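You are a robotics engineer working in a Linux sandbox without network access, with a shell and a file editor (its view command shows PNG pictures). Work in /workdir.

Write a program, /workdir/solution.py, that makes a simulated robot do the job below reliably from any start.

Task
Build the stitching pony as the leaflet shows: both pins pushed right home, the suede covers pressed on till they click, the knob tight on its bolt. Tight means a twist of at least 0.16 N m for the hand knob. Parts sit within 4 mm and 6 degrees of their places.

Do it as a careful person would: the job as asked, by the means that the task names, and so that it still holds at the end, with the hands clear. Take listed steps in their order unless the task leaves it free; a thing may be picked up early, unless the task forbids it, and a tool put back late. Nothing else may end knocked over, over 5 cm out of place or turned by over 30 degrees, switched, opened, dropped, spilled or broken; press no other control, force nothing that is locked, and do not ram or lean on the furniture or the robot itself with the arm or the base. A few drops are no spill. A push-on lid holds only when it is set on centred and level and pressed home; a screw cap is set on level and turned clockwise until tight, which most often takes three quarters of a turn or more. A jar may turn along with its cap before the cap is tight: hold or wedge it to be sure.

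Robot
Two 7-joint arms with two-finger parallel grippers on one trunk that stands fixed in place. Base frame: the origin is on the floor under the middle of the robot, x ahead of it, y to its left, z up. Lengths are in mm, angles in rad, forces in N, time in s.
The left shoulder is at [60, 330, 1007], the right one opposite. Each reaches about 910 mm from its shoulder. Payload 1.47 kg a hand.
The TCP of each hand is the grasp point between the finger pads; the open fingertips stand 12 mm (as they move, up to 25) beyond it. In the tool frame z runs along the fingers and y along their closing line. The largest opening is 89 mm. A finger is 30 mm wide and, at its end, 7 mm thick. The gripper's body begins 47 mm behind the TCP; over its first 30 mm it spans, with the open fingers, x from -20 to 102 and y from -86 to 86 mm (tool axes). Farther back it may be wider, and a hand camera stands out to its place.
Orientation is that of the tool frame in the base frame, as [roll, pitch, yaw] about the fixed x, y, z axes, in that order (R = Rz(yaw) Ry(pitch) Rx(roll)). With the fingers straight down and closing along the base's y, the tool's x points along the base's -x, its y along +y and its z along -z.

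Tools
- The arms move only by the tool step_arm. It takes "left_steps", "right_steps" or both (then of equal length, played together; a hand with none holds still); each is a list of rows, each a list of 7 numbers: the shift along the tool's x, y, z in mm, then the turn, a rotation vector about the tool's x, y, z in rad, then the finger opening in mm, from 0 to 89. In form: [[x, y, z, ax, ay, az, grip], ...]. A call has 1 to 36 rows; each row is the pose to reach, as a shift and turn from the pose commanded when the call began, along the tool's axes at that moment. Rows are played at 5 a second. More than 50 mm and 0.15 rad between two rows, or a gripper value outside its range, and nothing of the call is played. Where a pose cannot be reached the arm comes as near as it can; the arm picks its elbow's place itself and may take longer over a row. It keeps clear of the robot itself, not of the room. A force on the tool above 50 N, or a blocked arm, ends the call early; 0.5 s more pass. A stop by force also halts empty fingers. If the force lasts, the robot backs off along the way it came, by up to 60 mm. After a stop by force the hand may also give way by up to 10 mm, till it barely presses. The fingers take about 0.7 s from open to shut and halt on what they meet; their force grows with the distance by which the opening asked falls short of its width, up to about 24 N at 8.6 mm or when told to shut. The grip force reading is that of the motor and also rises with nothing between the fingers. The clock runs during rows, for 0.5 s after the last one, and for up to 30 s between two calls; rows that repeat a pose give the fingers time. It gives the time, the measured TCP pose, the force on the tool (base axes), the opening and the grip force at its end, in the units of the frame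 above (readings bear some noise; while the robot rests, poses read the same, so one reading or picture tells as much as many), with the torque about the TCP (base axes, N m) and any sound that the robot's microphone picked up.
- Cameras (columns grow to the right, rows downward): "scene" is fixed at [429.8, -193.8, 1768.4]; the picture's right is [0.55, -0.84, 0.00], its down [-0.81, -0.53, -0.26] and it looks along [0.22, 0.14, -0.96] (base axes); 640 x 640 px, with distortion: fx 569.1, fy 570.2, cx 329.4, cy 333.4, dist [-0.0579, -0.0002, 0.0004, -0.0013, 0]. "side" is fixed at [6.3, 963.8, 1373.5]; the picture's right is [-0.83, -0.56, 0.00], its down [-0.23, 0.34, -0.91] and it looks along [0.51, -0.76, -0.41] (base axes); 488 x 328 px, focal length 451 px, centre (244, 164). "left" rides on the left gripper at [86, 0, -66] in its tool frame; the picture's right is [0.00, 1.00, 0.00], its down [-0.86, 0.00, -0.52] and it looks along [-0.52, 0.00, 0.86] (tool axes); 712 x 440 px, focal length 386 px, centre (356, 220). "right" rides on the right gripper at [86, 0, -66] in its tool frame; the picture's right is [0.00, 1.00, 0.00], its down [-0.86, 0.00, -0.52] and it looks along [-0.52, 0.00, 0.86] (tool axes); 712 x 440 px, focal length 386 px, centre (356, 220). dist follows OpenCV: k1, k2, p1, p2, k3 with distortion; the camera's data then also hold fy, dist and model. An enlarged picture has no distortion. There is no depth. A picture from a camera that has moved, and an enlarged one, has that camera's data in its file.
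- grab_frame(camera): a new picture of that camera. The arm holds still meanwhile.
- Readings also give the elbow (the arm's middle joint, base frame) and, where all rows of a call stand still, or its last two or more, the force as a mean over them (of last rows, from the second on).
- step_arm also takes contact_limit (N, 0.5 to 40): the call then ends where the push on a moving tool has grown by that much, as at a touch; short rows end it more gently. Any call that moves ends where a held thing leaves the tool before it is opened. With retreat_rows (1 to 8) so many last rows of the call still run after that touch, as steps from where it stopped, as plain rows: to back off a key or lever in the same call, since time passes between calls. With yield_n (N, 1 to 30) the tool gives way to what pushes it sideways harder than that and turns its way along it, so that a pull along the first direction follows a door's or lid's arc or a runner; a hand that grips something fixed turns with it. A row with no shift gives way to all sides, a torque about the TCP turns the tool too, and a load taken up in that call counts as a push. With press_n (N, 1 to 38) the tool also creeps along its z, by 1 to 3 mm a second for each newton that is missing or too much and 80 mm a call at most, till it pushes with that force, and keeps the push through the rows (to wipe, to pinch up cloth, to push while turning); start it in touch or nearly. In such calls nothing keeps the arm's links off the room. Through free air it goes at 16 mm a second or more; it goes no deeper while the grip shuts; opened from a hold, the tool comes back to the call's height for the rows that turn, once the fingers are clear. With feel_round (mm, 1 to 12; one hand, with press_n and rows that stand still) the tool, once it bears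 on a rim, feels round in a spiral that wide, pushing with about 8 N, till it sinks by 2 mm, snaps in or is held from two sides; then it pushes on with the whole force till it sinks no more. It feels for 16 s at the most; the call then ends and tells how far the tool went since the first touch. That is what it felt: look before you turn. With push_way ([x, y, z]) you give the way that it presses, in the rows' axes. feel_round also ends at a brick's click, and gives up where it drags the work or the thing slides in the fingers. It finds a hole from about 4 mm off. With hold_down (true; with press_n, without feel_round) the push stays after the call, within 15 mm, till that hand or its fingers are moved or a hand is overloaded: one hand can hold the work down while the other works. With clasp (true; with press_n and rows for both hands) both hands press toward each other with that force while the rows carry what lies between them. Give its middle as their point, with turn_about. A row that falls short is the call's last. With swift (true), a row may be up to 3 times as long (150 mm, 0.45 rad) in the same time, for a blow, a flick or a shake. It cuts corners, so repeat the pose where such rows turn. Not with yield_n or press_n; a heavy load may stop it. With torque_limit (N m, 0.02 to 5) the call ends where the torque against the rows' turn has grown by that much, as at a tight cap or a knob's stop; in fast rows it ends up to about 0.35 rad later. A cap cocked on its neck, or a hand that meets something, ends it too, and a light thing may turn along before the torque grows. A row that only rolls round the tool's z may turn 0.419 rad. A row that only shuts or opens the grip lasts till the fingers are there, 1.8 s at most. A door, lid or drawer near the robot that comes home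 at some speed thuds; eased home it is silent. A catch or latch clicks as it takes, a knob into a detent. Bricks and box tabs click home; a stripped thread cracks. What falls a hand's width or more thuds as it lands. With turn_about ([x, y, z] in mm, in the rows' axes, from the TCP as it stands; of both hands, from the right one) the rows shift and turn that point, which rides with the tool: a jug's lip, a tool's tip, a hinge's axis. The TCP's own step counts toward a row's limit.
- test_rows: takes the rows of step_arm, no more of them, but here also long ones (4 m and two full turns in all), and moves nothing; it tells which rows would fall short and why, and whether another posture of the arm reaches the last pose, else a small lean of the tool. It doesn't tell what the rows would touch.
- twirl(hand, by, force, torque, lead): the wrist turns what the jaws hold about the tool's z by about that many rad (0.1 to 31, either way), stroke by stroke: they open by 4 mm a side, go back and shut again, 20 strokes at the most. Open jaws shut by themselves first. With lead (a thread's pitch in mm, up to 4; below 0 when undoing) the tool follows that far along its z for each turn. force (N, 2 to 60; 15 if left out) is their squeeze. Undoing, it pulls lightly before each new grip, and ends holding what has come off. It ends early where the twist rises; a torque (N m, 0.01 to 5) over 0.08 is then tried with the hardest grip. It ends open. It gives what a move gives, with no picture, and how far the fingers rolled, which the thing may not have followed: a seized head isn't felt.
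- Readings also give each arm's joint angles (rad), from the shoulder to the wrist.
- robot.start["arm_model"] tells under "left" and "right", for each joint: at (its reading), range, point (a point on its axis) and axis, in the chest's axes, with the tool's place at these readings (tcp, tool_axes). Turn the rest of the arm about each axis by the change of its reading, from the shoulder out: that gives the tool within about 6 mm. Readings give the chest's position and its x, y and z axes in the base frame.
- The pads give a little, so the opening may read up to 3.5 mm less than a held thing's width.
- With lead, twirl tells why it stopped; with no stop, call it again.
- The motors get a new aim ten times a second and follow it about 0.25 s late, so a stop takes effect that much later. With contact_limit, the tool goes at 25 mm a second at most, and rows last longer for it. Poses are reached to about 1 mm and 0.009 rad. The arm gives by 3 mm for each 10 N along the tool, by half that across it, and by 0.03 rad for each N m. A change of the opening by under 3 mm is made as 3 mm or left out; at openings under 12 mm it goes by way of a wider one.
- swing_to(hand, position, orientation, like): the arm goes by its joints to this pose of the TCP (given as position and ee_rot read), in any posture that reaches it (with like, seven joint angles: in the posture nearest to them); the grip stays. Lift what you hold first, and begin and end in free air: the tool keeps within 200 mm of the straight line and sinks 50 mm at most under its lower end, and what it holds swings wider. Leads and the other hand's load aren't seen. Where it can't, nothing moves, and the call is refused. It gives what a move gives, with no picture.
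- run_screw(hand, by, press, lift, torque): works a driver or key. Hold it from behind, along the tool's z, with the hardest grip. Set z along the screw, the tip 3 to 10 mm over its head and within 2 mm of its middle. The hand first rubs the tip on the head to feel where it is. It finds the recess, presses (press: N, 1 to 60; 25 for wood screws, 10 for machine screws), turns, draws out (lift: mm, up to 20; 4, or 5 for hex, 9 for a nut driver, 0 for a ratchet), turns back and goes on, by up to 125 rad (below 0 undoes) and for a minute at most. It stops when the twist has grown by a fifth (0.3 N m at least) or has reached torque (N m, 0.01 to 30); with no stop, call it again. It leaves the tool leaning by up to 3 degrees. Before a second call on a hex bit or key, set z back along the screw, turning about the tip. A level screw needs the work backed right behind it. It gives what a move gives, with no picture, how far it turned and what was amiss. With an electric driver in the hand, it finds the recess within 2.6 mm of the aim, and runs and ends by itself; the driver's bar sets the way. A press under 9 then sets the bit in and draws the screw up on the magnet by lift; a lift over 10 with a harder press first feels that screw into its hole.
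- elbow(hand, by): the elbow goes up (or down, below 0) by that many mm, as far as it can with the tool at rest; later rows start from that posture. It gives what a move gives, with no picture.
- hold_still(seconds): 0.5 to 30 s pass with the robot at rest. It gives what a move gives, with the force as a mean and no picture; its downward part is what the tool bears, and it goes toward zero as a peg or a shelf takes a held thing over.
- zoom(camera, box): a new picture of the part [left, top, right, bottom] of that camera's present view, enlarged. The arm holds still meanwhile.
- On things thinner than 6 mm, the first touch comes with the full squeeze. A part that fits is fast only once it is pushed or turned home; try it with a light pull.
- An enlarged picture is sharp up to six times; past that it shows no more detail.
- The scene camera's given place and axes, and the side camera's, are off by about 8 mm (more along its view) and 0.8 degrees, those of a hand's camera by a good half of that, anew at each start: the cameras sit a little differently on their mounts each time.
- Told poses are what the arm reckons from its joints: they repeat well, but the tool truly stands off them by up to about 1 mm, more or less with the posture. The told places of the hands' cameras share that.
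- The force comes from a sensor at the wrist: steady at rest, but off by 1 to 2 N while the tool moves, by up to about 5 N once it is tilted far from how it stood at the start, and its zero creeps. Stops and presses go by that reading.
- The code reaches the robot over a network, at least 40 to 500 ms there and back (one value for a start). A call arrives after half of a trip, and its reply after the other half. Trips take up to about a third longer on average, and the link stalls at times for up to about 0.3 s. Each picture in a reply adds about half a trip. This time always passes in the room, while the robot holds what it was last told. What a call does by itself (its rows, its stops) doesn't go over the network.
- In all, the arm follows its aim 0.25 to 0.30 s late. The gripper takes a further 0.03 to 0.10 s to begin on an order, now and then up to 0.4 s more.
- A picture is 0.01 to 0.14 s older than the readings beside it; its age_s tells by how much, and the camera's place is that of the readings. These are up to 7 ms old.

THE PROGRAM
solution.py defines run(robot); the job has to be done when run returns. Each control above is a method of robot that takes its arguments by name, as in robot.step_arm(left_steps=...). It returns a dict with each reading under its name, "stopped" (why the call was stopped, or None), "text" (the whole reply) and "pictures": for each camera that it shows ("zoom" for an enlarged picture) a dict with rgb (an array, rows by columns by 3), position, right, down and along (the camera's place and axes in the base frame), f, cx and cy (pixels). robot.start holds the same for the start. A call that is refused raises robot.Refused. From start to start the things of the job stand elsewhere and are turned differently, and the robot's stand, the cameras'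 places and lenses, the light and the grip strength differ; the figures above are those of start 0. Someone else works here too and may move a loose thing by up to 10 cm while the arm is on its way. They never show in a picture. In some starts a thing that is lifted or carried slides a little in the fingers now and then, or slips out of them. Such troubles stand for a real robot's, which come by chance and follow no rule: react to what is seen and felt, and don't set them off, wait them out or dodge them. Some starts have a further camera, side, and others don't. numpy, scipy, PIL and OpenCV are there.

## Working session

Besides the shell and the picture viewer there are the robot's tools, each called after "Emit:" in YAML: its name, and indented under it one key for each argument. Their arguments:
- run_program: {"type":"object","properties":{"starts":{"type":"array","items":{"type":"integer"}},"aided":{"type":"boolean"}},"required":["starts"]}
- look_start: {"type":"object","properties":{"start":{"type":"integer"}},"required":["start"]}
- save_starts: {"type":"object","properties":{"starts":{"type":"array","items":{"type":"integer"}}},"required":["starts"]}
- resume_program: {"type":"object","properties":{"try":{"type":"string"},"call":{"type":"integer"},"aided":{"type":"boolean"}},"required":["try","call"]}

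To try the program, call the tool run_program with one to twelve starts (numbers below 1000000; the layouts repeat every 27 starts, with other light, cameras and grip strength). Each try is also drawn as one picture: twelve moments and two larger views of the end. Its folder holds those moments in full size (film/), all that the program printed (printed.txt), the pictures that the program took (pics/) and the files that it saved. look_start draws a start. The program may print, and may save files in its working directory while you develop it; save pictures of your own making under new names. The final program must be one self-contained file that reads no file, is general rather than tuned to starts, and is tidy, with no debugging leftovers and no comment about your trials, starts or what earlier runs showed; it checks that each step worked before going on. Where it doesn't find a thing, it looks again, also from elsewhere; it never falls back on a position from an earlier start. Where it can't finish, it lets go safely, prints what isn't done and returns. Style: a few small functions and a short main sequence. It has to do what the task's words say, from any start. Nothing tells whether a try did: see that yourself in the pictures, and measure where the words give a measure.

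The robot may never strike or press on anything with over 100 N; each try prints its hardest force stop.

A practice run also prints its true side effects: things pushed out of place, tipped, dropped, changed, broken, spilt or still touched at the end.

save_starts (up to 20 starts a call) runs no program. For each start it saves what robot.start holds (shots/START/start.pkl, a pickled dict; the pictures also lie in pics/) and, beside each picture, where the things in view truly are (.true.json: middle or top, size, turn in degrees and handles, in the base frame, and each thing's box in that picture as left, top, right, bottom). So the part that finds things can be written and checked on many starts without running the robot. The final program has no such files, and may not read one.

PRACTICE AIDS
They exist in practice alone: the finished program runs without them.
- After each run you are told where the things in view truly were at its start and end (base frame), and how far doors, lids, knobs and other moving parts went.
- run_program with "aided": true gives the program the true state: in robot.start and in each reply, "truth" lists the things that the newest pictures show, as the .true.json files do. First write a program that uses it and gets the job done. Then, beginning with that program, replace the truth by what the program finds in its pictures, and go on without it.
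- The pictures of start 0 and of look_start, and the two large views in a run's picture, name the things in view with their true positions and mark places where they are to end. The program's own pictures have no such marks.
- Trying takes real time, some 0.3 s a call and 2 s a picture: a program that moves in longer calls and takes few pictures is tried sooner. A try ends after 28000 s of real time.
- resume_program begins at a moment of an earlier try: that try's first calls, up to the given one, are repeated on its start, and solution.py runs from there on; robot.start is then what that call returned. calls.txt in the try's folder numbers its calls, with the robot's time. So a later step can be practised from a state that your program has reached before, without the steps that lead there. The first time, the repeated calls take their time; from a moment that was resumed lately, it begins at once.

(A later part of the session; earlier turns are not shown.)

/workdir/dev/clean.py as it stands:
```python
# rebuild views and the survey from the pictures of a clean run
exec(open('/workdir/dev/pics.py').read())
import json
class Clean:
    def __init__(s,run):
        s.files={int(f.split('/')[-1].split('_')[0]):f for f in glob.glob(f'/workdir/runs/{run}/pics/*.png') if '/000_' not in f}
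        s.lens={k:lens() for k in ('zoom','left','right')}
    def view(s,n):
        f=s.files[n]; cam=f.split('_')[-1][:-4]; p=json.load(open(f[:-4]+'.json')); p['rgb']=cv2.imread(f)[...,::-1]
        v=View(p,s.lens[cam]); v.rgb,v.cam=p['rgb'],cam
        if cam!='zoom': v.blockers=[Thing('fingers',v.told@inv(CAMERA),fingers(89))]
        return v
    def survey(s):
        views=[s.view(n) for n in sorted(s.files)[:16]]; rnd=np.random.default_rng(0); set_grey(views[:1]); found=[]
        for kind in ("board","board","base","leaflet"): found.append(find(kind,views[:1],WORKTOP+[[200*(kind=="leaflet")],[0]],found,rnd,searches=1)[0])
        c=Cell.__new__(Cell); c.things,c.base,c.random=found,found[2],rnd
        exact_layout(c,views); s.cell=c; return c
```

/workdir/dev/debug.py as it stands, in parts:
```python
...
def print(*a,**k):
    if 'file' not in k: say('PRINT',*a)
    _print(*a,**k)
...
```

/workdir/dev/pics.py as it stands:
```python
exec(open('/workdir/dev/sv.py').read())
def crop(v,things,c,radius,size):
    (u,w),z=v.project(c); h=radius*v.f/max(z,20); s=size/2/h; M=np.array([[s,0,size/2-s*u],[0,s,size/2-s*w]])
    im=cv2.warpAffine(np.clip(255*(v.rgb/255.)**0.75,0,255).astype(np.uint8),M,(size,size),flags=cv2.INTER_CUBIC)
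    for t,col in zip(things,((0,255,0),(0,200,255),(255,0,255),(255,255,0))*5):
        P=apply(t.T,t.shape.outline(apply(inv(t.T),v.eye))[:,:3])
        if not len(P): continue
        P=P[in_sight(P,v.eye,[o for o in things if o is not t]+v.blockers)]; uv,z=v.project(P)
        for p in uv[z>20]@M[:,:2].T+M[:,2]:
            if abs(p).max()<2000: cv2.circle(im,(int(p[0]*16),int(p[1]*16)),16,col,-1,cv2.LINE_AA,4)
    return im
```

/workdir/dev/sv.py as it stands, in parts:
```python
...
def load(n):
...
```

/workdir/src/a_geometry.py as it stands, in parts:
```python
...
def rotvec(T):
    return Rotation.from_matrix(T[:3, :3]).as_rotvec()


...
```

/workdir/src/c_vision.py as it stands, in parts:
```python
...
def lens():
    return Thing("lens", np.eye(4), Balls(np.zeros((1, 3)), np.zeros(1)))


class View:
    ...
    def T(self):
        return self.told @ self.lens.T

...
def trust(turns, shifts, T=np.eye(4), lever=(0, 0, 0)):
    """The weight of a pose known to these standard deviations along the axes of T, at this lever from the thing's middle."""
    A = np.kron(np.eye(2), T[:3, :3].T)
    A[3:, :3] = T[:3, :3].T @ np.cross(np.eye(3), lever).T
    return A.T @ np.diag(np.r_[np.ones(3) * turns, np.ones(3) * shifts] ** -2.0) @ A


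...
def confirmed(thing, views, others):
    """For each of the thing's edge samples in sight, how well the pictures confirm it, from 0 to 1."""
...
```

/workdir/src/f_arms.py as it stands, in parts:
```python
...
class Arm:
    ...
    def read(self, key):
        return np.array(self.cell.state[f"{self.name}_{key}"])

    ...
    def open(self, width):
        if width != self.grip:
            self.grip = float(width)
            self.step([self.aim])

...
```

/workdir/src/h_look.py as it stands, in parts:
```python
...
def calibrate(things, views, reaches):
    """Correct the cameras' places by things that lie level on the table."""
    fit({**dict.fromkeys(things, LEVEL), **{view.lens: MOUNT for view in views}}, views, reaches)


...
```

```bash
cd /workdir && cat > /tmp/w4.py <<'EOF'
exec(open('/workdir/dev/clean.py').read())
FIX=trust(1e-4,0.05)
for run in sys.argv[1:]:
  try:
    R=Clean(run); c=R.survey(); ks=sorted(R.files); views=[R.view(n) for n in ks[:22]]; things=c.things[:3]
    calibrate(things,views,(3,2,1.2,1.2))
    def score(V): return np.concatenate([confirmed(t,V,things) for t in things]).mean()
    out=[]
    for cam,L in R.lens.items():
        V=[v for v in views if v.cam==cam]
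        out.append(f"{cam} {score(V):.2f} base {confirmed(c.base,V[-3:],things).mean():.2f} {L.T[:3,3].round(0)} {np.degrees(rotvec(L.T)).round(1)}")
    print(run,' | '.join(out),flush=True)
  except Exception as e: print(run,'ERR',repr(e),flush=True)
EOF
export OMP_NUM_THREADS=1 OPENBLAS_NUM_THREADS=1; L=($(ls runs | grep -E '^(04[0-4]|049|050)')); (python3 /tmp/w4.py ${L[@]:0:31} > /tmp/c1.txt &  python3 /tmp/w4.py ${L[@]:31} > /tmp/c2.txt; wait); cat /tmp/c1.txt /tmp/c2.txt | sed 's/_start/ /; s/  */ /g'
```

```text
040 0 zoom 0.82 base 0.92 [ 1. -5. -18.] [ 0.1 -0.2 -0.7] | left 0.77 base 0.89 [-1. 3. -3.] [-0.1 0.4 -0.5] | right 0.81 base 0.90 [-1. 4. 5.] [ 0.4 0.4 -0.1]
040 1 zoom 0.80 base 0.88 [-4. -2. 14.] [-0.4 -0.3 0.7] | left 0.64 base 0.23 [-3. -1. 5.] [0. 0.2 0. ] | right 0.67 base 0.17 [-1. -3. 4.] [ 0.1 -0.2 -0.2]
040 14 zoom 0.80 base 0.85 [ 2. -11. -11.] [-0.3 -0.1 -0.7] | left 0.81 base 0.92 [ 5. -0. -9.] [-0.2 0.3 0.5] | right 0.85 base 0.92 [4. 0. 5.] [ 0.1 -0. -0.1]
040 15 zoom 0.82 base 0.91 [2. 4. 4.] [ 0.7 -0.4 -0.8] | left 0.75 base 0.80 [-7. -0. 2.] [-0.2 -0.4 -0.1] | right 0.85 base 0.91 [ 2. 0. -3.] [-0. -0.2 -0.2]
040 16 zoom 0.84 base 0.93 [ -5. -4. -16.] [ 0.1 0.3 -0.2] | left 0.79 base 0.91 [-1. 0. 2.] [-0.2 -0.3 0.2] | right 0.76 base 0.90 [ 0. 1. -6.] [ 0.3 -0.5 0.3]
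040 17 zoom 0.85 base 0.94 [-5. 5. -7.] [0. 0.6 0. ] | left 0.80 base 0.91 [-2. -0. -4.] [-0.4 -0.4 0.7] | right 0.83 base 0.89 [-2. 6. 1.] [-0.2 0.1 -0.2]
040 18 zoom 0.85 base 0.93 [-5. 3. -2.] [ 0.7 0.4 -0.4] | left 0.74 base 0.89 [-5. -2. -3.] [-0.5 -0.5 0.3] | right 0.84 base 0.92 [ 1. 2. -1.] [-0.1 0. -0.4]
040 19 zoom 0.86 base 0.93 [-1. -1. -6.] [0.8 0.1 0.1] | left 0.85 base 0.93 [ 0. -0. 3.] [ 0.1 0.2 -0.2] | right 0.84 base 0.91 [1. 2. 3.] [0.3 0.2 0.4]
040 4 zoom 0.81 base 0.94 [ 2. -5. -3.] [ 0.2 -0.3 -1.1] | left 0.77 base 0.90 [ 4. 5. -3.] [ 0.5 -0.2 -0.6] | right 0.80 base 0.90 [ 0. -1. -0.] [-0.4 -0.1 0.4]
040 6 zoom 0.84 base 0.93 [ -5. 10. -11.] [-0.4 0.1 -0.5] | left 0.83 base 0.86 [ 3. 3. -7.] [ 0.1 -0.1 0. ] | right 0.81 base 0.90 [1. 1. 5.] [ 0.2 -0.1 0.3]
041 116 zoom 0.85 base 0.91 [-3. -5. -5.] [ 0.1 -0.1 -0.3] | left 0.79 base 0.92 [-2. 7. -1.] [ 0.2 -0.1 -0.4] | right 0.85 base 0.94 [-2. 3. 12.] [0.4 0.5 0.3]
041 144 zoom 0.80 base 0.90 [ 3. -5. -1.] [ 0.7 -0.2 -0. ] | left 0.76 base 0.90 [ 1. -0. 1.] [-0.4 -0.3 -0.5] | right 0.85 base 0.89 [ 0. -1. 3.] [ 0.1 0. -0.3]
041 172 zoom 0.80 base 0.89 [ 5. -1. -16.] [-0.3 -0.3 -0.4] | left 0.79 base 0.93 [ 2. -1. 2.] [0.2 0.1 0.6] | right 0.86 base 0.93 [-4. 1. 7.] [-0.5 -0.1 -0.3]
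041 200 zoom 0.84 base 0.94 [-2. 6. 3.] [1.3 0.2 0.1] | left 0.77 base 0.88 [ 4. -0. 2.] [ 0.4 -0.1 0.4] | right 0.81 base 0.87 [ 1. -2. -13.] [ 0.2 0.1 -0.2]
041 228 zoom 0.77 base 0.82 [-4. 3. -6.] [-0. 0.4 -1. ] | left 0.79 base 0.93 [-3. 2. 4.] [-0.2 0.1 -0.3] | right 0.80 base 0.87 [ 3. -1. -7.] [ 0.4 -0.6 -0.1]
041 256 zoom 0.87 base 0.93 [ 2. -2. 0.] [-0.3 0. 0.3] | left 0.82 base 0.93 [-2. -4. 5.] [-0.1 0.1 -0.2] | right 0.84 base 0.89 [ 2. 1. -5.] [ 0.4 -0.3 0.1]
041 29 zoom 0.83 base 0.92 [-12. 4. -12.] [ 0. -0.5 -0. ] | left 0.79 base 0.87 [-7. 3. 2.] [-0.2 0.2 -0.3] | right 0.82 base 0.90 [-6. 2. -1.] [-0. 0.3 -0.1]
041 34 zoom 0.82 base 0.86 [ 0. -1. 11.] [-0.7 -0. -0.7] | left 0.83 base 0.90 [ 1. 2. -5.] [ 0.3 -0.3 0.7] | right 0.76 base 0.71 [ 4. 5. -3.] [-0.2 -0.5 -0.3]
041 57 zoom 0.84 base 0.93 [ 4. -16. 12.] [-0.8 0. 0.6] | left 0.80 base 0.91 [ -2. 2. -11.] [ 0.1 -0.3 -0.7] | right 0.82 base 0.92 [-2. 0. -3.] [ 0.2 0.2 -0.5]
041 86 zoom 0.82 base 0.93 [-0. 5. -9.] [-0.5 -0.3 0.5] | left 0.76 base 0.88 [ 2. 1. -4.] [ 0.1 0.3 -0. ] | right 0.81 base 0.86 [-5. 6. 1.] [-0.5 -0.2 -0.5]
042 112 zoom 0.78 base 0.90 [ 0. 10. 7.] [-0.3 0. -0.1] | left 0.81 base 0.91 [-6. 5. 2.] [ 0.1 -0.1 0.1] | right 0.85 base 0.91 [-6. 5. -1.] [-0.3 0.1 0.1]
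042 141 zoom 0.80 base 0.88 [-1. 0. 1.] [ 0.4 -0.4 -0. ] | left 0.79 base 0.88 [-2. 2. -4.] [ 0.2 -0.1 -0.6] | right 0.76 base 0.80 [-1. 3. 8.] [-0. 0.3 0. ]
042 176 zoom 0.84 base 0.89 [3. 6. 2.] [-0.9 -0.2 0.5] | left 0.84 base 0.93 [-0. 1. -1.] [ 0. -0.5 0.1] | right 0.83 base 0.89 [-1. 5. -0.] [-0.1 -0.1 -0.1]
042 204 zoom 0.85 base 0.93 [12. -3. -5.] [-0.3 -0.4 0.6] | left 0.82 base 0.92 [-0. 3. -3.] [ 0. 0.4 -0. ] | right 0.82 base 0.91 [-2. -0. 1.] [ 0. -0.1 0.2]
042 232 zoom 0.83 base 0.90 [3. 5. 4.] [0.3 0. 0.5] | left 0.79 base 0.91 [-2. -0. 4.] [-0.1 -0.4 -0.7] | right 0.81 base 0.88 [-5. 2. -3.] [ 0.5 0.6 -0.1]
042 260 zoom 0.83 base 0.93 [-7. -2. -2.] [ 0. -0.5 0.1] | left 0.82 base 0.91 [-5. 0. 7.] [-0.2 0.1 -0.1] | right 0.78 base 0.88 [-1. 2. -6.] [0. 0. 0.1]
042 288 zoom 0.86 base 0.93 [ 5. 2. 13.] [-0.1 -0.2 -0.1] | left 0.82 base 0.85 [3. 3. 6.] [ 0.6 -0.3 0.1] | right 0.81 base 0.90 [ 4. 0. -1.] [-0.3 -0.2 0.3]
042 316 zoom 0.80 base 0.83 [-4. -1. 15.] [ 1. -0.8 -0.2] | left 0.69 base 0.08 [ 0. -2. -5.] [0. 0.2 0.3] | right 0.70 base 0.33 [ 0. -4. -12.] [ 0.1 -0.4 -0.2]
042 54 zoom 0.82 base 0.91 [-6. -6. -4.] [ 0.1 0.1 -1.6] | left 0.84 base 0.94 [ 1. 1. -2.] [ 0.1 0.4 -0.5] | right 0.83 base 0.88 [-4. -2. 8.] [-0.1 -0.5 0.2]
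042 82 zoom 0.82 base 0.90 [-7. -2. -2.] [-0.3 0.5 -0.1] | left 0.79 base 0.90 [-2. 2. 2.] [-0.2 -0. 0.2] | right 0.78 base 0.88 [ 6. -4. -13.] [-0.1 -0.5 0.1]
043 328 zoom 0.79 base 0.94 [ 7. -1. 3.] [-0.1 0.2 0.4] | left 0.78 base 0.87 [-1. 0. -4.] [ 0.2 -0.1 0.8] | right 0.82 base 0.90 [-2. -4. 3.] [-0.2 0.1 0.4]
043 357 zoom 0.84 base 0.92 [ -8. -5. -10.] [-0. -0.4 -0.5] | left 0.83 base 0.93 [ 0. 1. -8.] [ 0.4 0.1 -0.4] | right 0.72 base 0.75 [ 3. 3. -2.] [ 0.8 0.1 -0.5]
043 393 zoom 0.85 base 0.89 [-0. -4. -9.] [ 0.3 0.1 -1.3] | left 0.80 base 0.90 [ 2. 0. -6.] [0.6 0.9 0. ] | right 0.80 base 0.91 [-3. -6. 3.] [0. 0. 0.4]
043 421 zoom 0.80 base 0.91 [ 2. -2. -2.] [-0. -0.3 0.1] | left 0.78 base 0.90 [-1. -2. -8.] [ 0.2 0.3 -0.2] | right 0.83 base 0.92 [ 3. -1. 15.] [-0.1 -0.3 0.1]
043 449 zoom 0.83 base 0.94 [ 5. 1. -10.] [0.2 0.2 0.3] | left 0.66 base 0.08 [-0. -4. -6.] [ 0.4 0.1 -0.2] | right 0.70 base 0.07 [-1. -1. -3.] [ 0.3 -0.1 0.8]
043 461 zoom 0.85 base 0.92 [ 3. 1. -3.] [-0.1 0.5 -0.1] | left 0.64 base 0.10 [-7. 0. -6.] [ 0.1 0.1 -0.2] | right 0.67 base 0.11 [ 1. -4. -3.] [-0.1 0.3 -0.3]
043 491 zoom 0.80 base 0.88 [-3. -5. 2.] [-0.2 1. -0.5] | left 0.78 base 0.89 [ 3. 1. -1.] [-0.1 -0.3 -0.2] | right 0.80 base 0.87 [-1. 0. -3.] [ 0.3 -0.3 -0.2]
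043 522 zoom 0.83 base 0.90 [-6. 3. -1.] [-0.3 0.2 0.1] | left 0.77 base 0.85 [-1. -0. 1.] [ 0.1 -0.2 -0.2] | right 0.81 base 0.90 [-3. -2. 11.] [ 0. -0.2 0.1]
043 551 zoom 0.87 base 0.94 [ 2. 9. 10.] [-0.4 0.7 0. ] | left 0.70 base 0.14 [ 3. 0. -2.] [ 0.2 -0.1 0.4] | right 0.77 base 0.37 [-3. -3. 4.] [0.2 0. 0.3]
043 580 zoom 0.34 base 0.36 [ 7. -12. -4.] [-0.8 -0. -0.6] | left 0.81 base 0.91 [ 3. -1. 4.] [-0.1 -0.5 0.3] | right 0.79 base 0.88 [-9. -1. -0.] [ 0.3 0.2 -0.2]
044 594 zoom 0.79 base 0.83 [ -8. 5. -21.] [-0.5 0.2 0.4] | left 0.77 base 0.88 [2. 4. 1.] [ 0.3 -0.2 0.3] | right 0.82 base 0.91 [ 1. 6. -2.] [-0.2 0. -0.4]
044 622 zoom 0.77 base 0.87 [-0. -3. -3.] [ 0.7 -0.6 1.3] | left 0.82 base 0.91 [ 3. -4. 7.] [0.3 0.1 0.2] | right 0.76 base 0.80 [-0. -1. 6.] [-0. -0.5 -0. ]
044 651 zoom 0.81 base 0.88 [-10. -7. 7.] [-1. -0. -0.3] | left 0.82 base 0.92 [ 0. -0. -2.] [ 0.3 -0.6 -0. ] | right 0.82 base 0.88 [ 1. -6. 5.] [ 0.2 -0.1 0.3]
044 683 zoom 0.83 base 0.92 [ -6. 6. -17.] [-0.5 0.5 -0.6] | left 0.78 base 0.88 [ 0. 1. -7.] [ 0.2 -0.6 0.5] | right 0.83 base 0.88 [-1. 1. 2.] [ 0. 0.3 -0. ]
044 712 zoom 0.78 base 0.91 [ 1. 3. -2.] [-0.4 0.4 0. ] | left 0.81 base 0.93 [3. 0. 1.] [ 0.2 -0.5 -0.2] | right 0.83 base 0.91 [ 4. 4. -1.] [ 0.2 0.1 -0.1]
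044 741 zoom 0.85 base 0.91 [-1. -2. -2.] [ 0.2 0. -0.8] | left 0.80 base 0.93 [-3. 1. 8.] [ 0.1 0. -0.2] | right 0.82 base 0.88 [-2. 1. 3.] [-0.6 -0.1 -0.3]
044 770 zoom 0.85 base 0.92 [-3. 3. 3.] [-0.2 0.6 -1.1] | left 0.83 base 0.92 [ 1. -0. 7.] [-0.2 0.1 0.1] | right 0.86 base 0.93 [ 1. 3. -3.] [-0.2 -0.1 0.6]
044 801 zoom 0.87 base 0.94 [-4. -3. 9.] [ 0.3 -0.7 -0.4] | left 0.79 base 0.90 [ 4. -3. -5.] [-0.2 0. 0.1] | right 0.84 base 0.94 [-1. -3. -5.] [ 0. -0.1 0.4]
044 829 zoom 0.85 base 0.91 [ -3. -3. -11.] [-1. 0.2 -0.5] | left 0.77 base 0.90 [-2. -6. 7.] [ 0.4 -0. -0.2] | right 0.82 base 0.91 [ 1. 5. -5.] [ 0.6 -0. 0.3]
044 841 zoom 0.79 base 0.93 [-11. 5. 13.] [0.5 0.9 1.1] | left 0.79 base 0.91 [ 1. 3. -2.] [0.2 0.2 0.1] | right 0.82 base 0.90 [ 5. -1. 11.] [0.5 0.3 0.3]
049 115 zoom 0.85 base 0.92 [ -1. -12. -9.] [-0.7 0.1 -0.4] | left 0.83 base 0.92 [ 2. -2. 5.] [-0.5 -0.3 -0.1] | right 0.83 base 0.87 [ 6. 3. -6.] [ 0. -0.4 0.4]
050 20 zoom 0.84 base 0.92 [ 2. -5. 3.] [-0.8 -0.4 0.2] | left 0.79 base 0.92 [ 0. -4. 10.] [ 0.3 -0.2 -0.1] | right 0.85 base 0.91 [ 1. 1. -2.] [ 0.3 0.3 -0.4]
050 21 zoom 0.82 base 0.93 [ 3. 3. 10.] [ 0.5 -0.9 0. ] | left 0.77 base 0.91 [-4. -1. 6.] [ 0.1 -0.3 0.1] | right 0.85 base 0.93 [3. 1. 9.] [-0.2 0.1 -0.3]
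050 22 zoom 0.85 base 0.89 [-5. -6. 4.] [ 0.3 -0.9 -0.6] | left 0.85 base 0.92 [0. 1. 5.] [ 0.1 -0.5 -0.3] | right 0.44 base 0.32 [-3. 7. -6.] [ 1.2 1.5 -0.6]
050 23 zoom 0.83 base 0.93 [-3. -0. 3.] [ 0.5 0.1 -0.5] | left 0.61 base 0.16 [ 2. -2. 3.] [ 0.2 -0.2 0. ] | right 0.75 base 0.39 [-3. -1. 3.] [ 0. 0.2 -0.1]
050 24 zoom 0.81 base 0.86 [-3. -2. 5.] [-0.2 -0.2 0.1] | left 0.78 base 0.89 [-3. -5. -2.] [-0.1 0.2 -0.1] | right 0.83 base 0.89 [-4. -5. 4.] [-0.4 -0.2 -0.3]
050 25 zoom 0.87 base 0.94 [ 1. -9. -6.] [-0.1 0.2 -0.8] | left 0.87 base 0.93 [ 2. 0. -1.] [0.7 0.2 0. ] | right 0.85 base 0.93 [1. 1. 2.] [ 0.1 0.1 -0.2]
050 26 zoom 0.84 base 0.91 [ -7. 4. -11.] [0.1 0.1 0.2] | left 0.83 base 0.93 [ 1. -3. -4.] [-0. -0.1 0.6] | right 0.86 base 0.93 [ 7. -2. 6.] [-0. 0.1 0.2]
050 30 zoom 0.81 base 0.90 [ 1. -0. -2.] [-0.1 0.8 -0.1] | left 0.81 base 0.92 [ 2. -0. -0.] [-0. 0.3 0.6] | right 0.86 base 0.90 [-4. 0. -1.] [-0.1 0.5 0.3]
050 31 zoom 0.80 base 0.94 [-9. 3. -1.] [-0. 0.2 0.6] | left 0.82 base 0.91 [ 4. -1. -4.] [-0. 0.1 -0.2] | right 0.85 base 0.89 [ 1. 1. -8.] [ 0.3 -0.1 -0.1]
050 32 zoom 0.77 base 0.85 [-8. -0. -6.] [ 0.5 0.3 -0.1] | left 0.79 base 0.91 [-4. 4. 2.] [-0.2 0. -0.3] | right 0.81 base 0.83 [-4. 3. 1.] [ 0.3 0. -0.1]
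```

View /workdir/runs/050_start23/film.png

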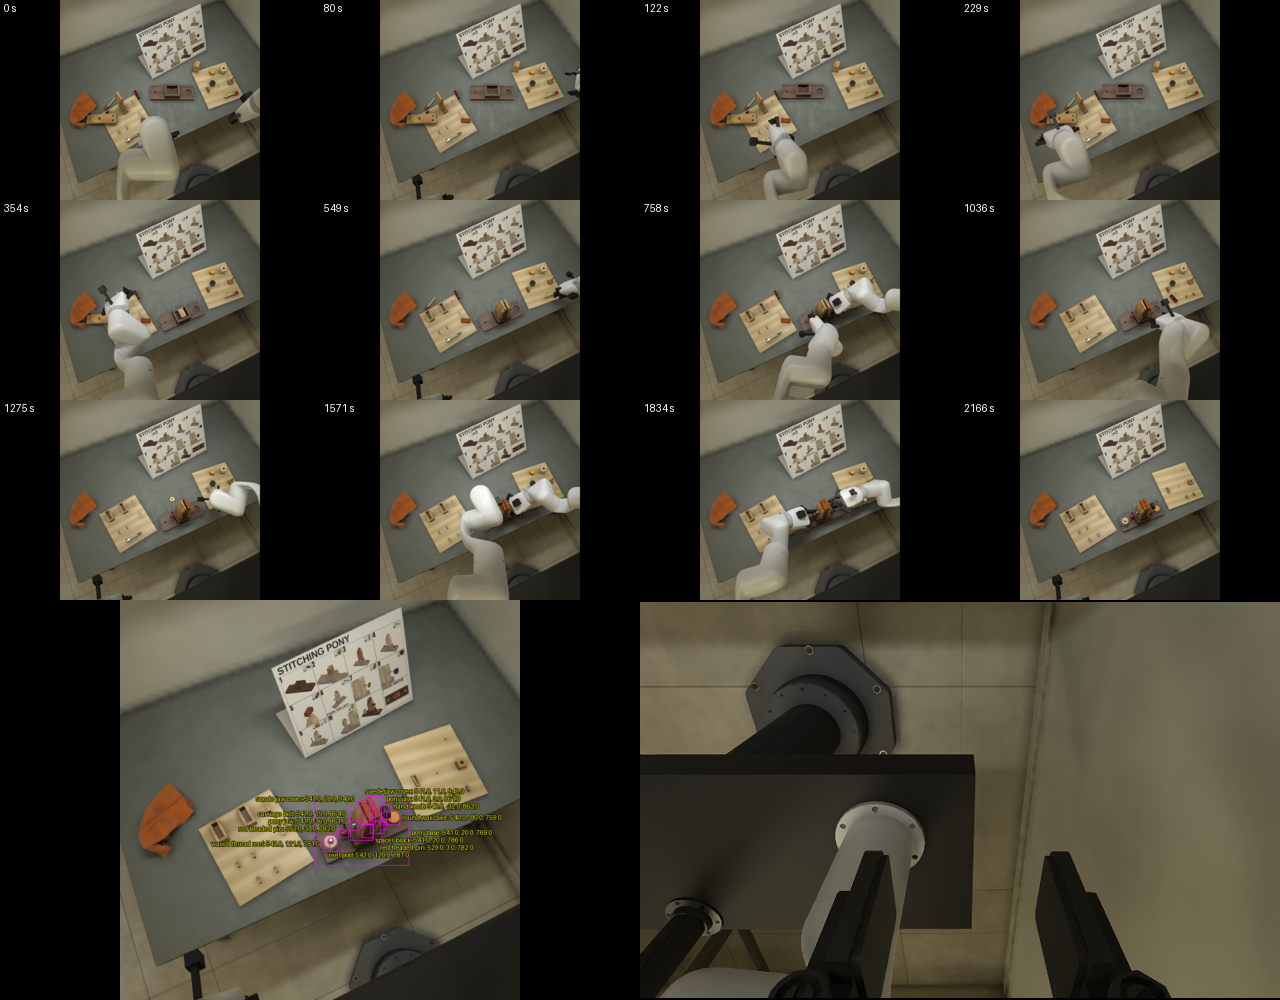

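```bash
cd /workdir && cat runs/050_start23/printed.txt; python3 - <<'EOF'
import json
d=json.load(open('shots/23/pics/000_scene.true.json'))
for t in (d if isinstance(d,list) else d['things']): print(t['name'],t.get('centre'),t.get('yaw'),t.get('tilt'))
EOF
cat dev/film.py; ls runs/050_start23/pics | grep png | sort -n | sed 's/.png//; s/_left/l/; s/_right/r/; s/_zoom/z/' | tr '\n' ' '
```

```text
Starting this step afresh: no hand can get at the cover
Starting this step afresh: no hand can get at the cover
Starting this step afresh: no hand can get at the cover
Starting this step afresh: no hand can get at the washer
Starting this step afresh: no hand can get at the cover
Starting this step afresh: no hand can get at the cover
Starting this step afresh: no hand can get at the cover
Starting this step afresh: no hand can get at the cover
Starting this step afresh: no hand can get at the cover
Starting this step afresh: the cover doesn't go in
The pony is built.
pony base [694.0, 5.0, 769.0] -114.0 0
spacer block [781.0, -208.0, 774.0] -135.0 15
pony jaw [708.0, 445.0, 771.0] -82.0 101
red headed pin [786.0, 369.0, 747.0] -150.0 94
pony jaw [722.0, 301.0, 844.0] -82.0 0
red headed pin [533.0, -315.0, 765.0] 174.0 90
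carriage bolt [539.0, 313.0, 765.0] 144.0 90
wide washer [621.0, -203.0, 763.0] 176.0 90
reel post [610.0, -357.0, 784.0] 86.0 0
waxed thread reel [696.0, -348.0, 772.0] 110.0 0
round wax cake [715.0, -285.0, 762.0] 86.0 0
suede jaw cover [770.0, 204.0, 752.0] -86.0 180
suede jaw cover [599.0, 217.0, 756.0] -21.0 90
hand knob [645.0, -246.0, 762.0] 121.0 0
jaw board [634.0, 316.0, 758.0] -82.0 0
"""python3 dev/film.py RUN a b [width cols] : montage of the program's pictures between calls a and b -> /tmp/m.jpg"""
import sys,glob,cv2,numpy as np,re
run,a,b=sys.argv[1],int(sys.argv[2]),int(sys.argv[3]); W=int(sys.argv[4]) if len(sys.argv)>4 else 480; cols=int(sys.argv[5]) if len(sys.argv)>5 else 4
calls=[l.split() for l in open(f'/workdir/runs/{run}/calls.txt')]; calls=[c for c in calls if c[3] in('zoom','grab_frame')]
fs=sorted([f for f in glob.glob(f'/workdir/runs/{run}/pics/*.png') if not f.split('/')[-1].startswith('000')],key=lambda f:int(f.split('/')[-1].split('_')[0]))
print(len(calls),len(fs)); ims=[]
for c,f in zip(calls,fs):
    if a<=int(c[0])<=b:
        im=cv2.imread(f); im=(255*(im/255.)**0.75).astype(np.uint8); H=W*440//712; s=min(W/im.shape[1],H/im.shape[0]); im=cv2.resize(im,None,fx=s,fy=s,interpolation=cv2.INTER_AREA)
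        im=np.pad(im,((0,H+1-im.shape[0]),(0,W+1-im.shape[1]),(0,0))); cv2.putText(im,f'{c[0]} {c[1]}s {f.split("/")[-1][:-4]}',(4,16),0,.5,(0,255,255),1); ims.append(im)
ims+=[0*ims[0]]*(-len(ims)%cols); cv2.imwrite('/tmp/m.jpg',np.vstack([np.hstack(ims[k:k+cols]) for k in range(0,len(ims),cols)]))
000l 000r 000_scene 000_side 004z 005z 006z 007z 010l 012l 014l 017l 019l 022l 027r 030r 032r 034r 037r 039r 046r 049r 053r 059l 063l 065l 069z 070z 071z 072z 075l 077l 079l 082l 084l 086l 090r 092r 095r 097r 100r 103r 106r 109r 112r 118l 122l 124l 126l 129l 136r 142r 145r 147r 151r 157l 159l 165r 168r 172r 178r 181l 182r 183l 185r 186l 191r 192l 196r 197l 200r 201l 202z 206r 207l 208z 214l 219l 222l 228l 234r 235l 236r 238l 239r 240z 245l 246r 247z 251l 252r 253z 257l 258r 259z 263l 264r 265z 268l 269r 270z 277l 280l 283l 289l 298r 299l 300r 303l 304r 308l 309r 313l 314r 318l 319r 323l 324r 327l 328r 335r 338r 342r 347r 353l 354r 355l 356z 361l 365r 366l 367z 372r 373l 374z 380r 381l 382z 387l 390l 394l 400l 407r 408l 409r 411l 412r 415l 416r 419l 420r 421z 429l 433l 436l 441l 447r 448l 449r 450z 454r 458l 459r 460z 465l 466r 471l 472r 473z 481l 484l 489l 494l 500r 501l 502r 503z 505l 506r 507z 510l 511r 512z 518l 519r 520z 524l 527l 533l 537l 540l 543l 549l 551l 555l 557l 562l 566l 569l 572l 576l 581l 584l 586l 589l 598r 602r 606r 609r 615l 620l 626r 629r 632r 634r 638r 643r 646r 648r 652r 658r 661r 668l 670l 675r 678r 684l 687l 692r 695r 701l 704l 709r 712r 718l 721l 726r 729r 734l 737l 743r 746r 750r 755r 758r 760r 764r 771r 773r 777r 784r 786r 789r 796l 799l 804r 806r 809r 814r 817r 819r 822r 827r 829r 835l 840l 847r 848l 849r 850z 852l 853r 854z 857l 858r 859z 863l 864r 865z 875l 877l 880l 885l 889r 890l 891r 892z 898r 902l 903r 904z 908l 909r 915l 916r 922l 925l 931r 936r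 942l 943r 944l 945z 949l 954r 955l 956z 961r 962l 963z 969r 970l 971z 976r 977l 978z 983r 984l 985z 989r 990l 991z 996r 997l 998z 1002r 1005r 1008r 1013r 1021l 1022r 1024l 1025z 1031l 1036r 1037l 1038z 1042r 1043l 1044z 1052r 1053l 1054z 1056l 1064r 1141r 1142l 1143z 1148r 1151r 1156r 1161r 1170l 1171r 1172l 1173z 1175r 1176l 1177z 1181r 1182l 1183z 1187r 1188l 1189z 1192r 1193l 1194z 1197r 1198l 1199z 1205r 1208r 1213r 1218r 1226r 1227l 1229r 1230l 1233r 1234l 1237r 1238l 1244r 1247r 1251r 1256r 1262l 1263r 1264l 1266r 1267l 1271r 1272l 1275r 1276l 
```

```bash
cd /workdir && python3 dev/film.py 050_start23 505 690 330 6
```

```text
392 392
```

View /tmp/m.jpg

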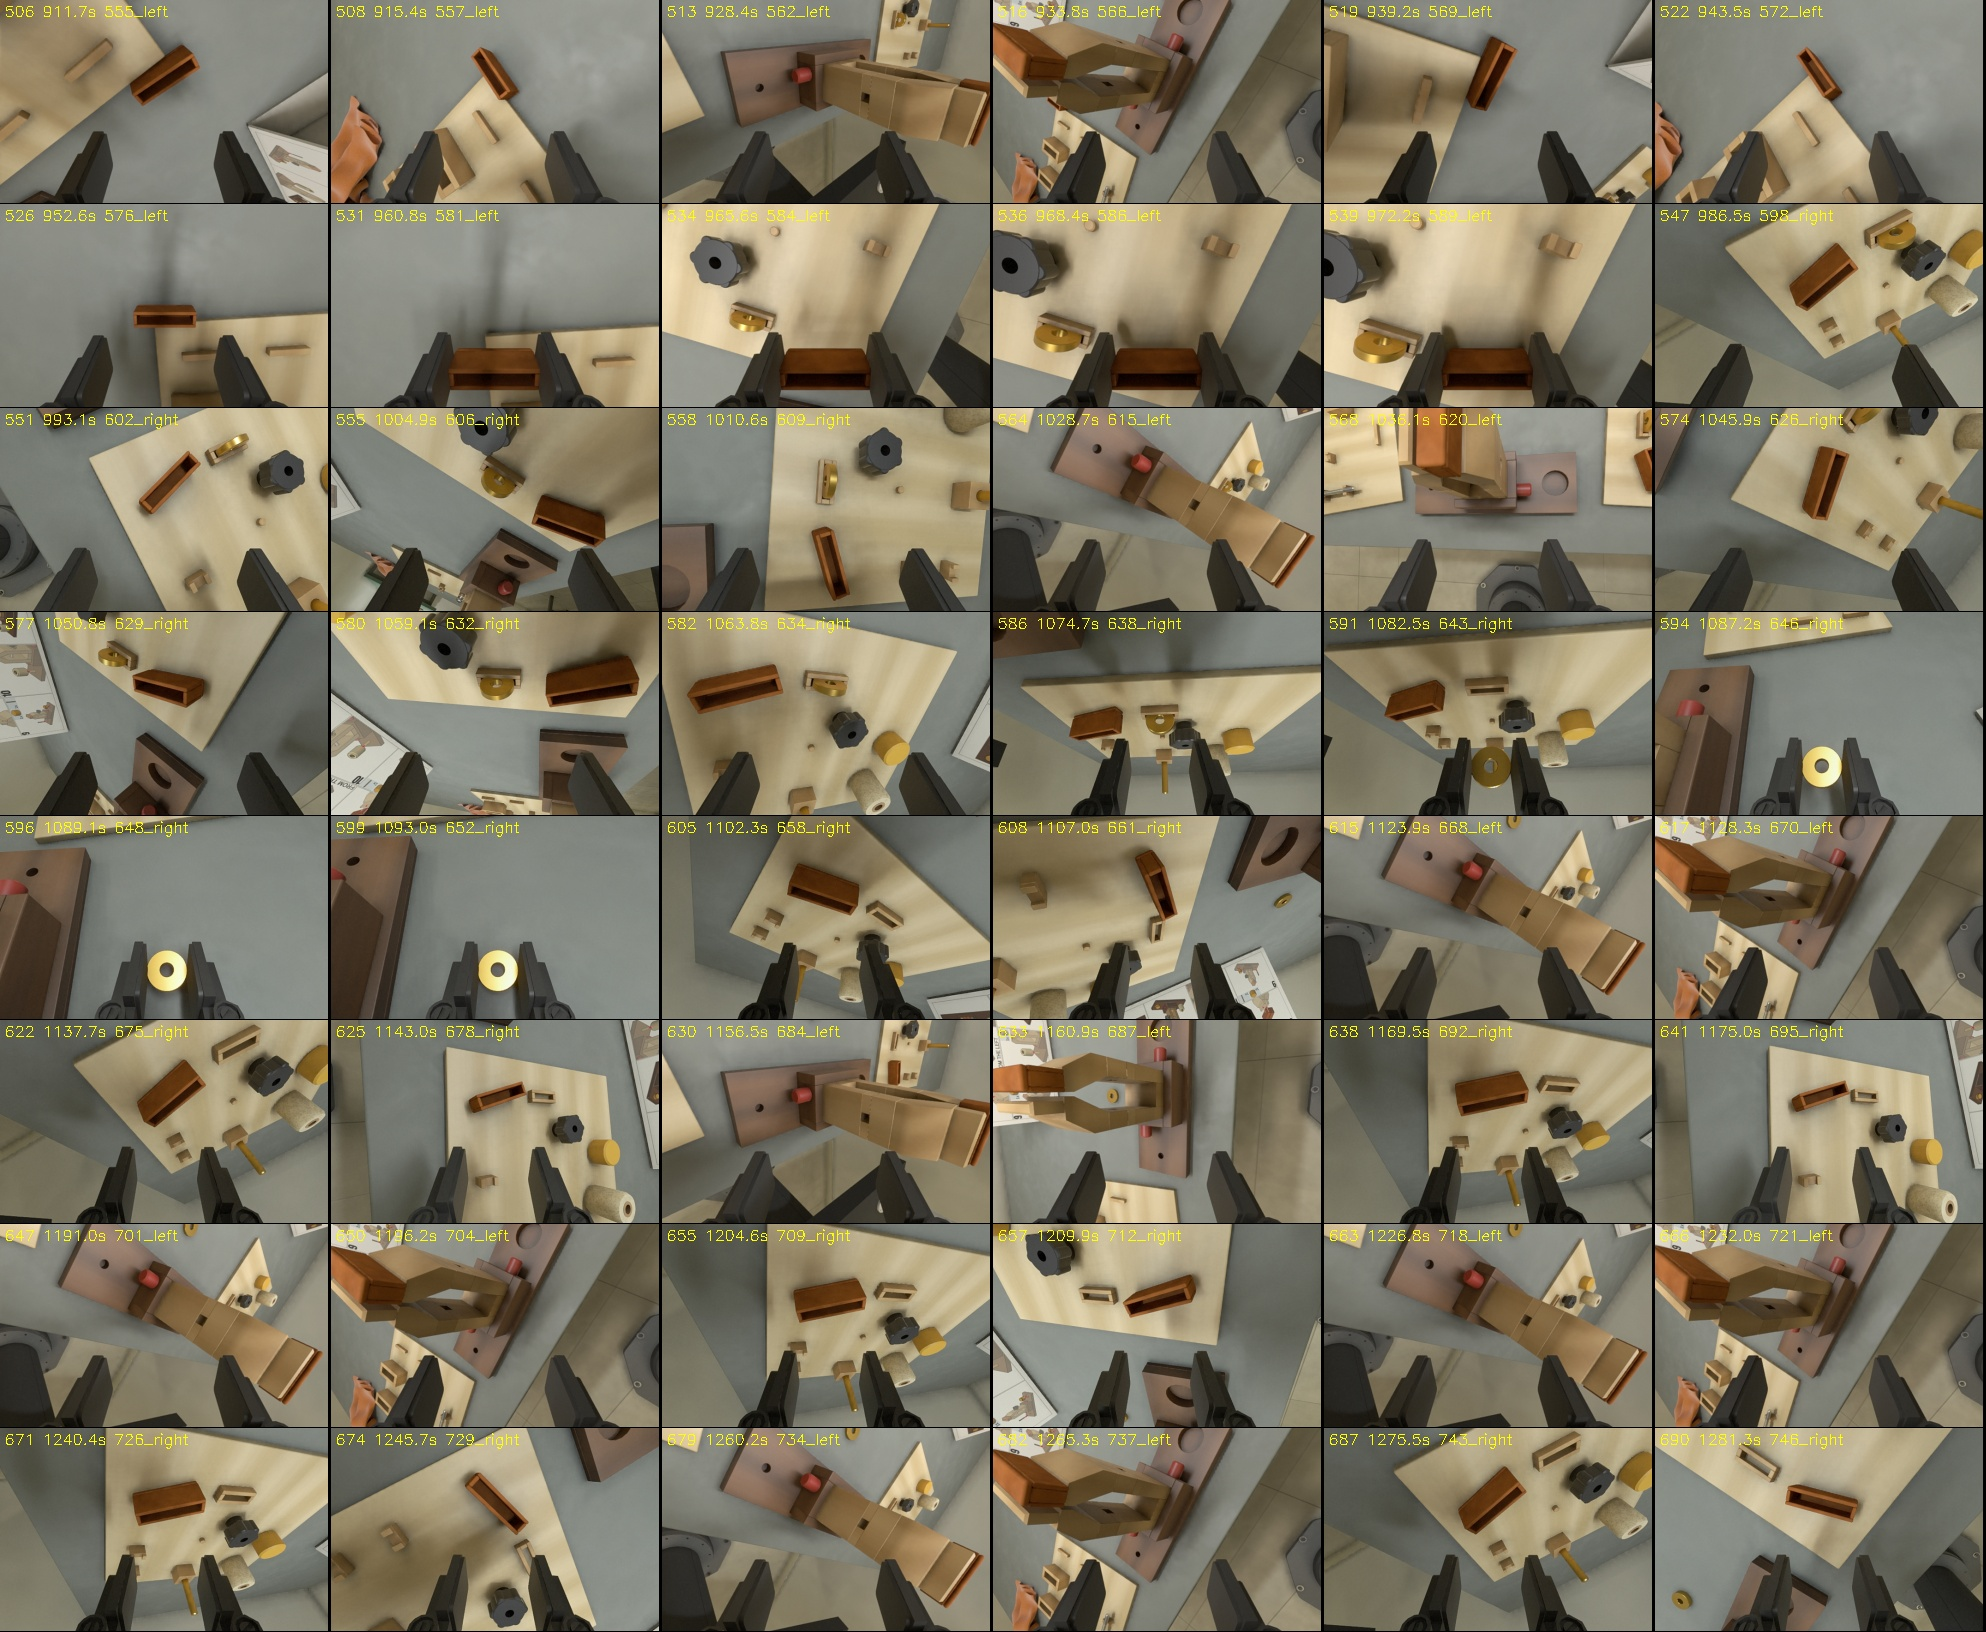

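```bash
cd /workdir && cat src/e_kinematics.py; wc -l dev/fake.py; python3 - <<'EOF'
import json
d=json.load(open('shots/23/pics/000_scene.true.json'))
print([ (t['name'],t.get('centre'),t.get('yaw')) for t in (d if isinstance(d,list) else d['things'])][-3:])
EOF
grep -h "STAGE\|no hand" runs/04[0-4]*/log.txt | sed 's/^[^]]*] *//' | awk '{print $1,$2,$3,$NF}' | sed 's/\[//g' | cut -c1-30 | awk '{print $1,$2,$3}' | sort | uniq -c
```

```text
# ---------------------------------------------------------------- the arms' kinematics

UPPER, FORE, WRIST = np.array([52.5, 0, 293]), np.array([-77.5, 0, 342.5]), np.array([-76, 0, 246.8])
FLANGE = np.diag([-1.0, -1.0, 1.0])
CAMERA = frame([-0.5173, 0, 0.8558], Y, [86, 0, -66])


def about_z(angle):
    c, s, o = np.cos(angle), np.sin(angle), np.zeros_like(angle)
    return np.stack([c, -s, o, s, c, o, o, o, o + 1], -1).reshape(np.shape(angle) + (3, 3))


def about_y(angle):
    c, s, o = np.cos(angle), np.sin(angle), np.zeros_like(angle)
    return np.stack([c, o, s, o, o + 1, o, -s, o, c], -1).reshape(np.shape(angle) + (3, 3))


class Chain:
    RADII = np.array([62, 62, 65, 65, 55, 52, 48, 48, 48, 48, 48, 48, 50, 48, 46, 44], float)

    def __init__(self, model, chest):
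        self.shoulder = np.add(model["point"][0], chest)
        self.low, self.high = np.array(model["range"]).T
        self.signs = np.where(np.arange(7) % 2, 1, np.sign(model["axis"][0][2]))
        joints = self.inverse(frame(-Z, X, self.shoulder + (220, np.sign(self.shoulder[1]) * 115, 70)))
        self.rest = joints[self.awkwardness(joints, self.forward(joints)[1]).argmin()]

    def forward(self, joints):
        """The tool's poses, and the centres of the balls that cover the links."""
        q = np.moveaxis(joints * self.signs, -1, 0)
        upper = about_z(q[0]) @ about_y(q[1]) @ about_z(q[2])
        fore = upper @ about_y(q[3])
        hand = fore @ about_z(q[4]) @ about_y(q[5])
        elbow = self.shoulder + upper @ UPPER
        wrist = elbow + fore @ FORE
        tools = np.tile(np.eye(4), q[0].shape + (1, 1))
        tools[..., :3, :3], tools[..., :3, 3] = hand @ about_z(q[6]) @ FLANGE, wrist + hand @ WRIST
        balls = [self.shoulder + upper @ (0, 0, z) for z in (90, 190)]
        balls += [elbow + upper @ (0, 30 * s, 0) for s in SIDES] + [elbow + fore @ (-77.5, 0, z) for z in (70, 150)]
        balls += [wrist + hand @ (0, y * s, 0) - fore @ (0, 0, z) for s in SIDES for y, z in ((25, 130), (45, 65), (45, 0))]
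        balls += [wrist + hand @ p for p in ((0, 0, 0), (-40, 0, 10), (-76, 0, 0), (-76, 0, 45))]
        return tools, np.stack(balls, -2)

    def inverse(self, T):
        """All postures that give the tool this pose, on a grid over the last joint."""
        q7 = np.linspace(-2.9, 2.9, 160)
        hand = T[:3, :3] @ FLANGE @ about_z(-q7)
        wrist = T[:3, 3] - self.shoulder - hand @ WRIST
        cos = ((wrist**2).sum(1) - UPPER @ UPPER - FORE @ FORE) / (2 * norm(UPPER) * norm(FORE))
        q4 = np.arccos(unit(UPPER) @ unit(FORE)) + np.arccos(np.clip(cos, -1, 1))
        x, y, z = np.einsum("nij,ni->jn", hand, wrist)
        rise = (about_y(-q4) @ UPPER + FORE)[:, 2] / np.hypot(x, z)
        found = []
        for s, t in itertools.product(SIDES, SIDES):
            q6 = s * np.arccos(np.clip(rise, -1, 1)) - np.arctan2(x, z)
            q5 = np.pi - np.arctan2(y, np.cos(q6) * x + np.sin(q6) * z)
            R = hand @ about_y(-q6) @ about_z(-q5) @ about_y(-q4)
            q1, q3 = np.arctan2(t * R[:, 1, 2], t * R[:, 0, 2]), np.arctan2(t * R[:, 2, 1], -t * R[:, 2, 0])
            q = np.c_[q1, t * np.arccos(np.clip(R[:, 2, 2], -1, 1)), q3, q4, q5, q6, q7]
            found.append(q[(np.abs(cos) < 1) & (np.abs(rise) < 1)])
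        joints = (np.vstack(found) * self.signs + np.pi) % (2 * np.pi) - np.pi
        return joints[self.allows(joints)]

    def allows(self, joints):
        within = ((joints > self.low + 0.12) & (joints < self.high - 0.12)).all(1)
        return within & (np.abs(joints[:, 0]) < 2) & (joints[:, 3] > 0.55) & (np.abs(joints[:, 5] - 0.5) < 1.8)

    def strain(self, tools):
        """A quick price for tool poses near the end of the reach or pointing upward; infinite beyond it."""
        z = tools[..., :3, 2]
        axis = tools[..., :3, 3] - WRIST[2] * z - self.shoulder
        along = (axis * z).sum(-1)
        span = np.hypot(along, norm(axis - along[..., None] * z, axis=-1) + WRIST[0])
        price = np.maximum(span - 610, 0) / 20 + np.maximum(z[..., 2] + 0.3, 0) * 2 + np.maximum(-z[..., 0], 0)
        return np.where((span < 644) & (z[..., 2] < 0.3), price, np.inf)

    def awkwardness(self, joints, balls):
        limits = np.maximum(0.55 - np.minimum(joints - self.low, self.high - joints), 0).sum(-1)
        wrist = np.maximum(np.abs(joints[..., 5] - 0.6) - 1.3, 0)
        low_elbow = np.maximum(self.shoulder[2] + 90 - balls[..., 2:4, 2].mean(-1), 0)
        twist = (joints[..., ::2] ** 2 * (0.1, 0.2, 0.04, 0.04)).sum(-1)
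        return 3 * limits + 2 * wrist + 3 * np.maximum(0.85 - joints[..., 3], 0) + low_elbow / 120 + twist
42 dev/fake.py
[('suede jaw cover', [599.0, 217.0, 756.0], -21.0), ('hand knob', [645.0, -246.0, 762.0], 121.0), ('jaw board', [634.0, 316.0, 758.0], -82.0)]
      4 PRINT Starting this
     53 PUT base STAGE
      9 PUT bolt STAGE
     29 PUT cover STAGE
     12 PUT jaw STAGE
     15 PUT knob STAGE
      4 PUT pin STAGE
      1 PUT post STAGE
      4 PUT spacer STAGE
```

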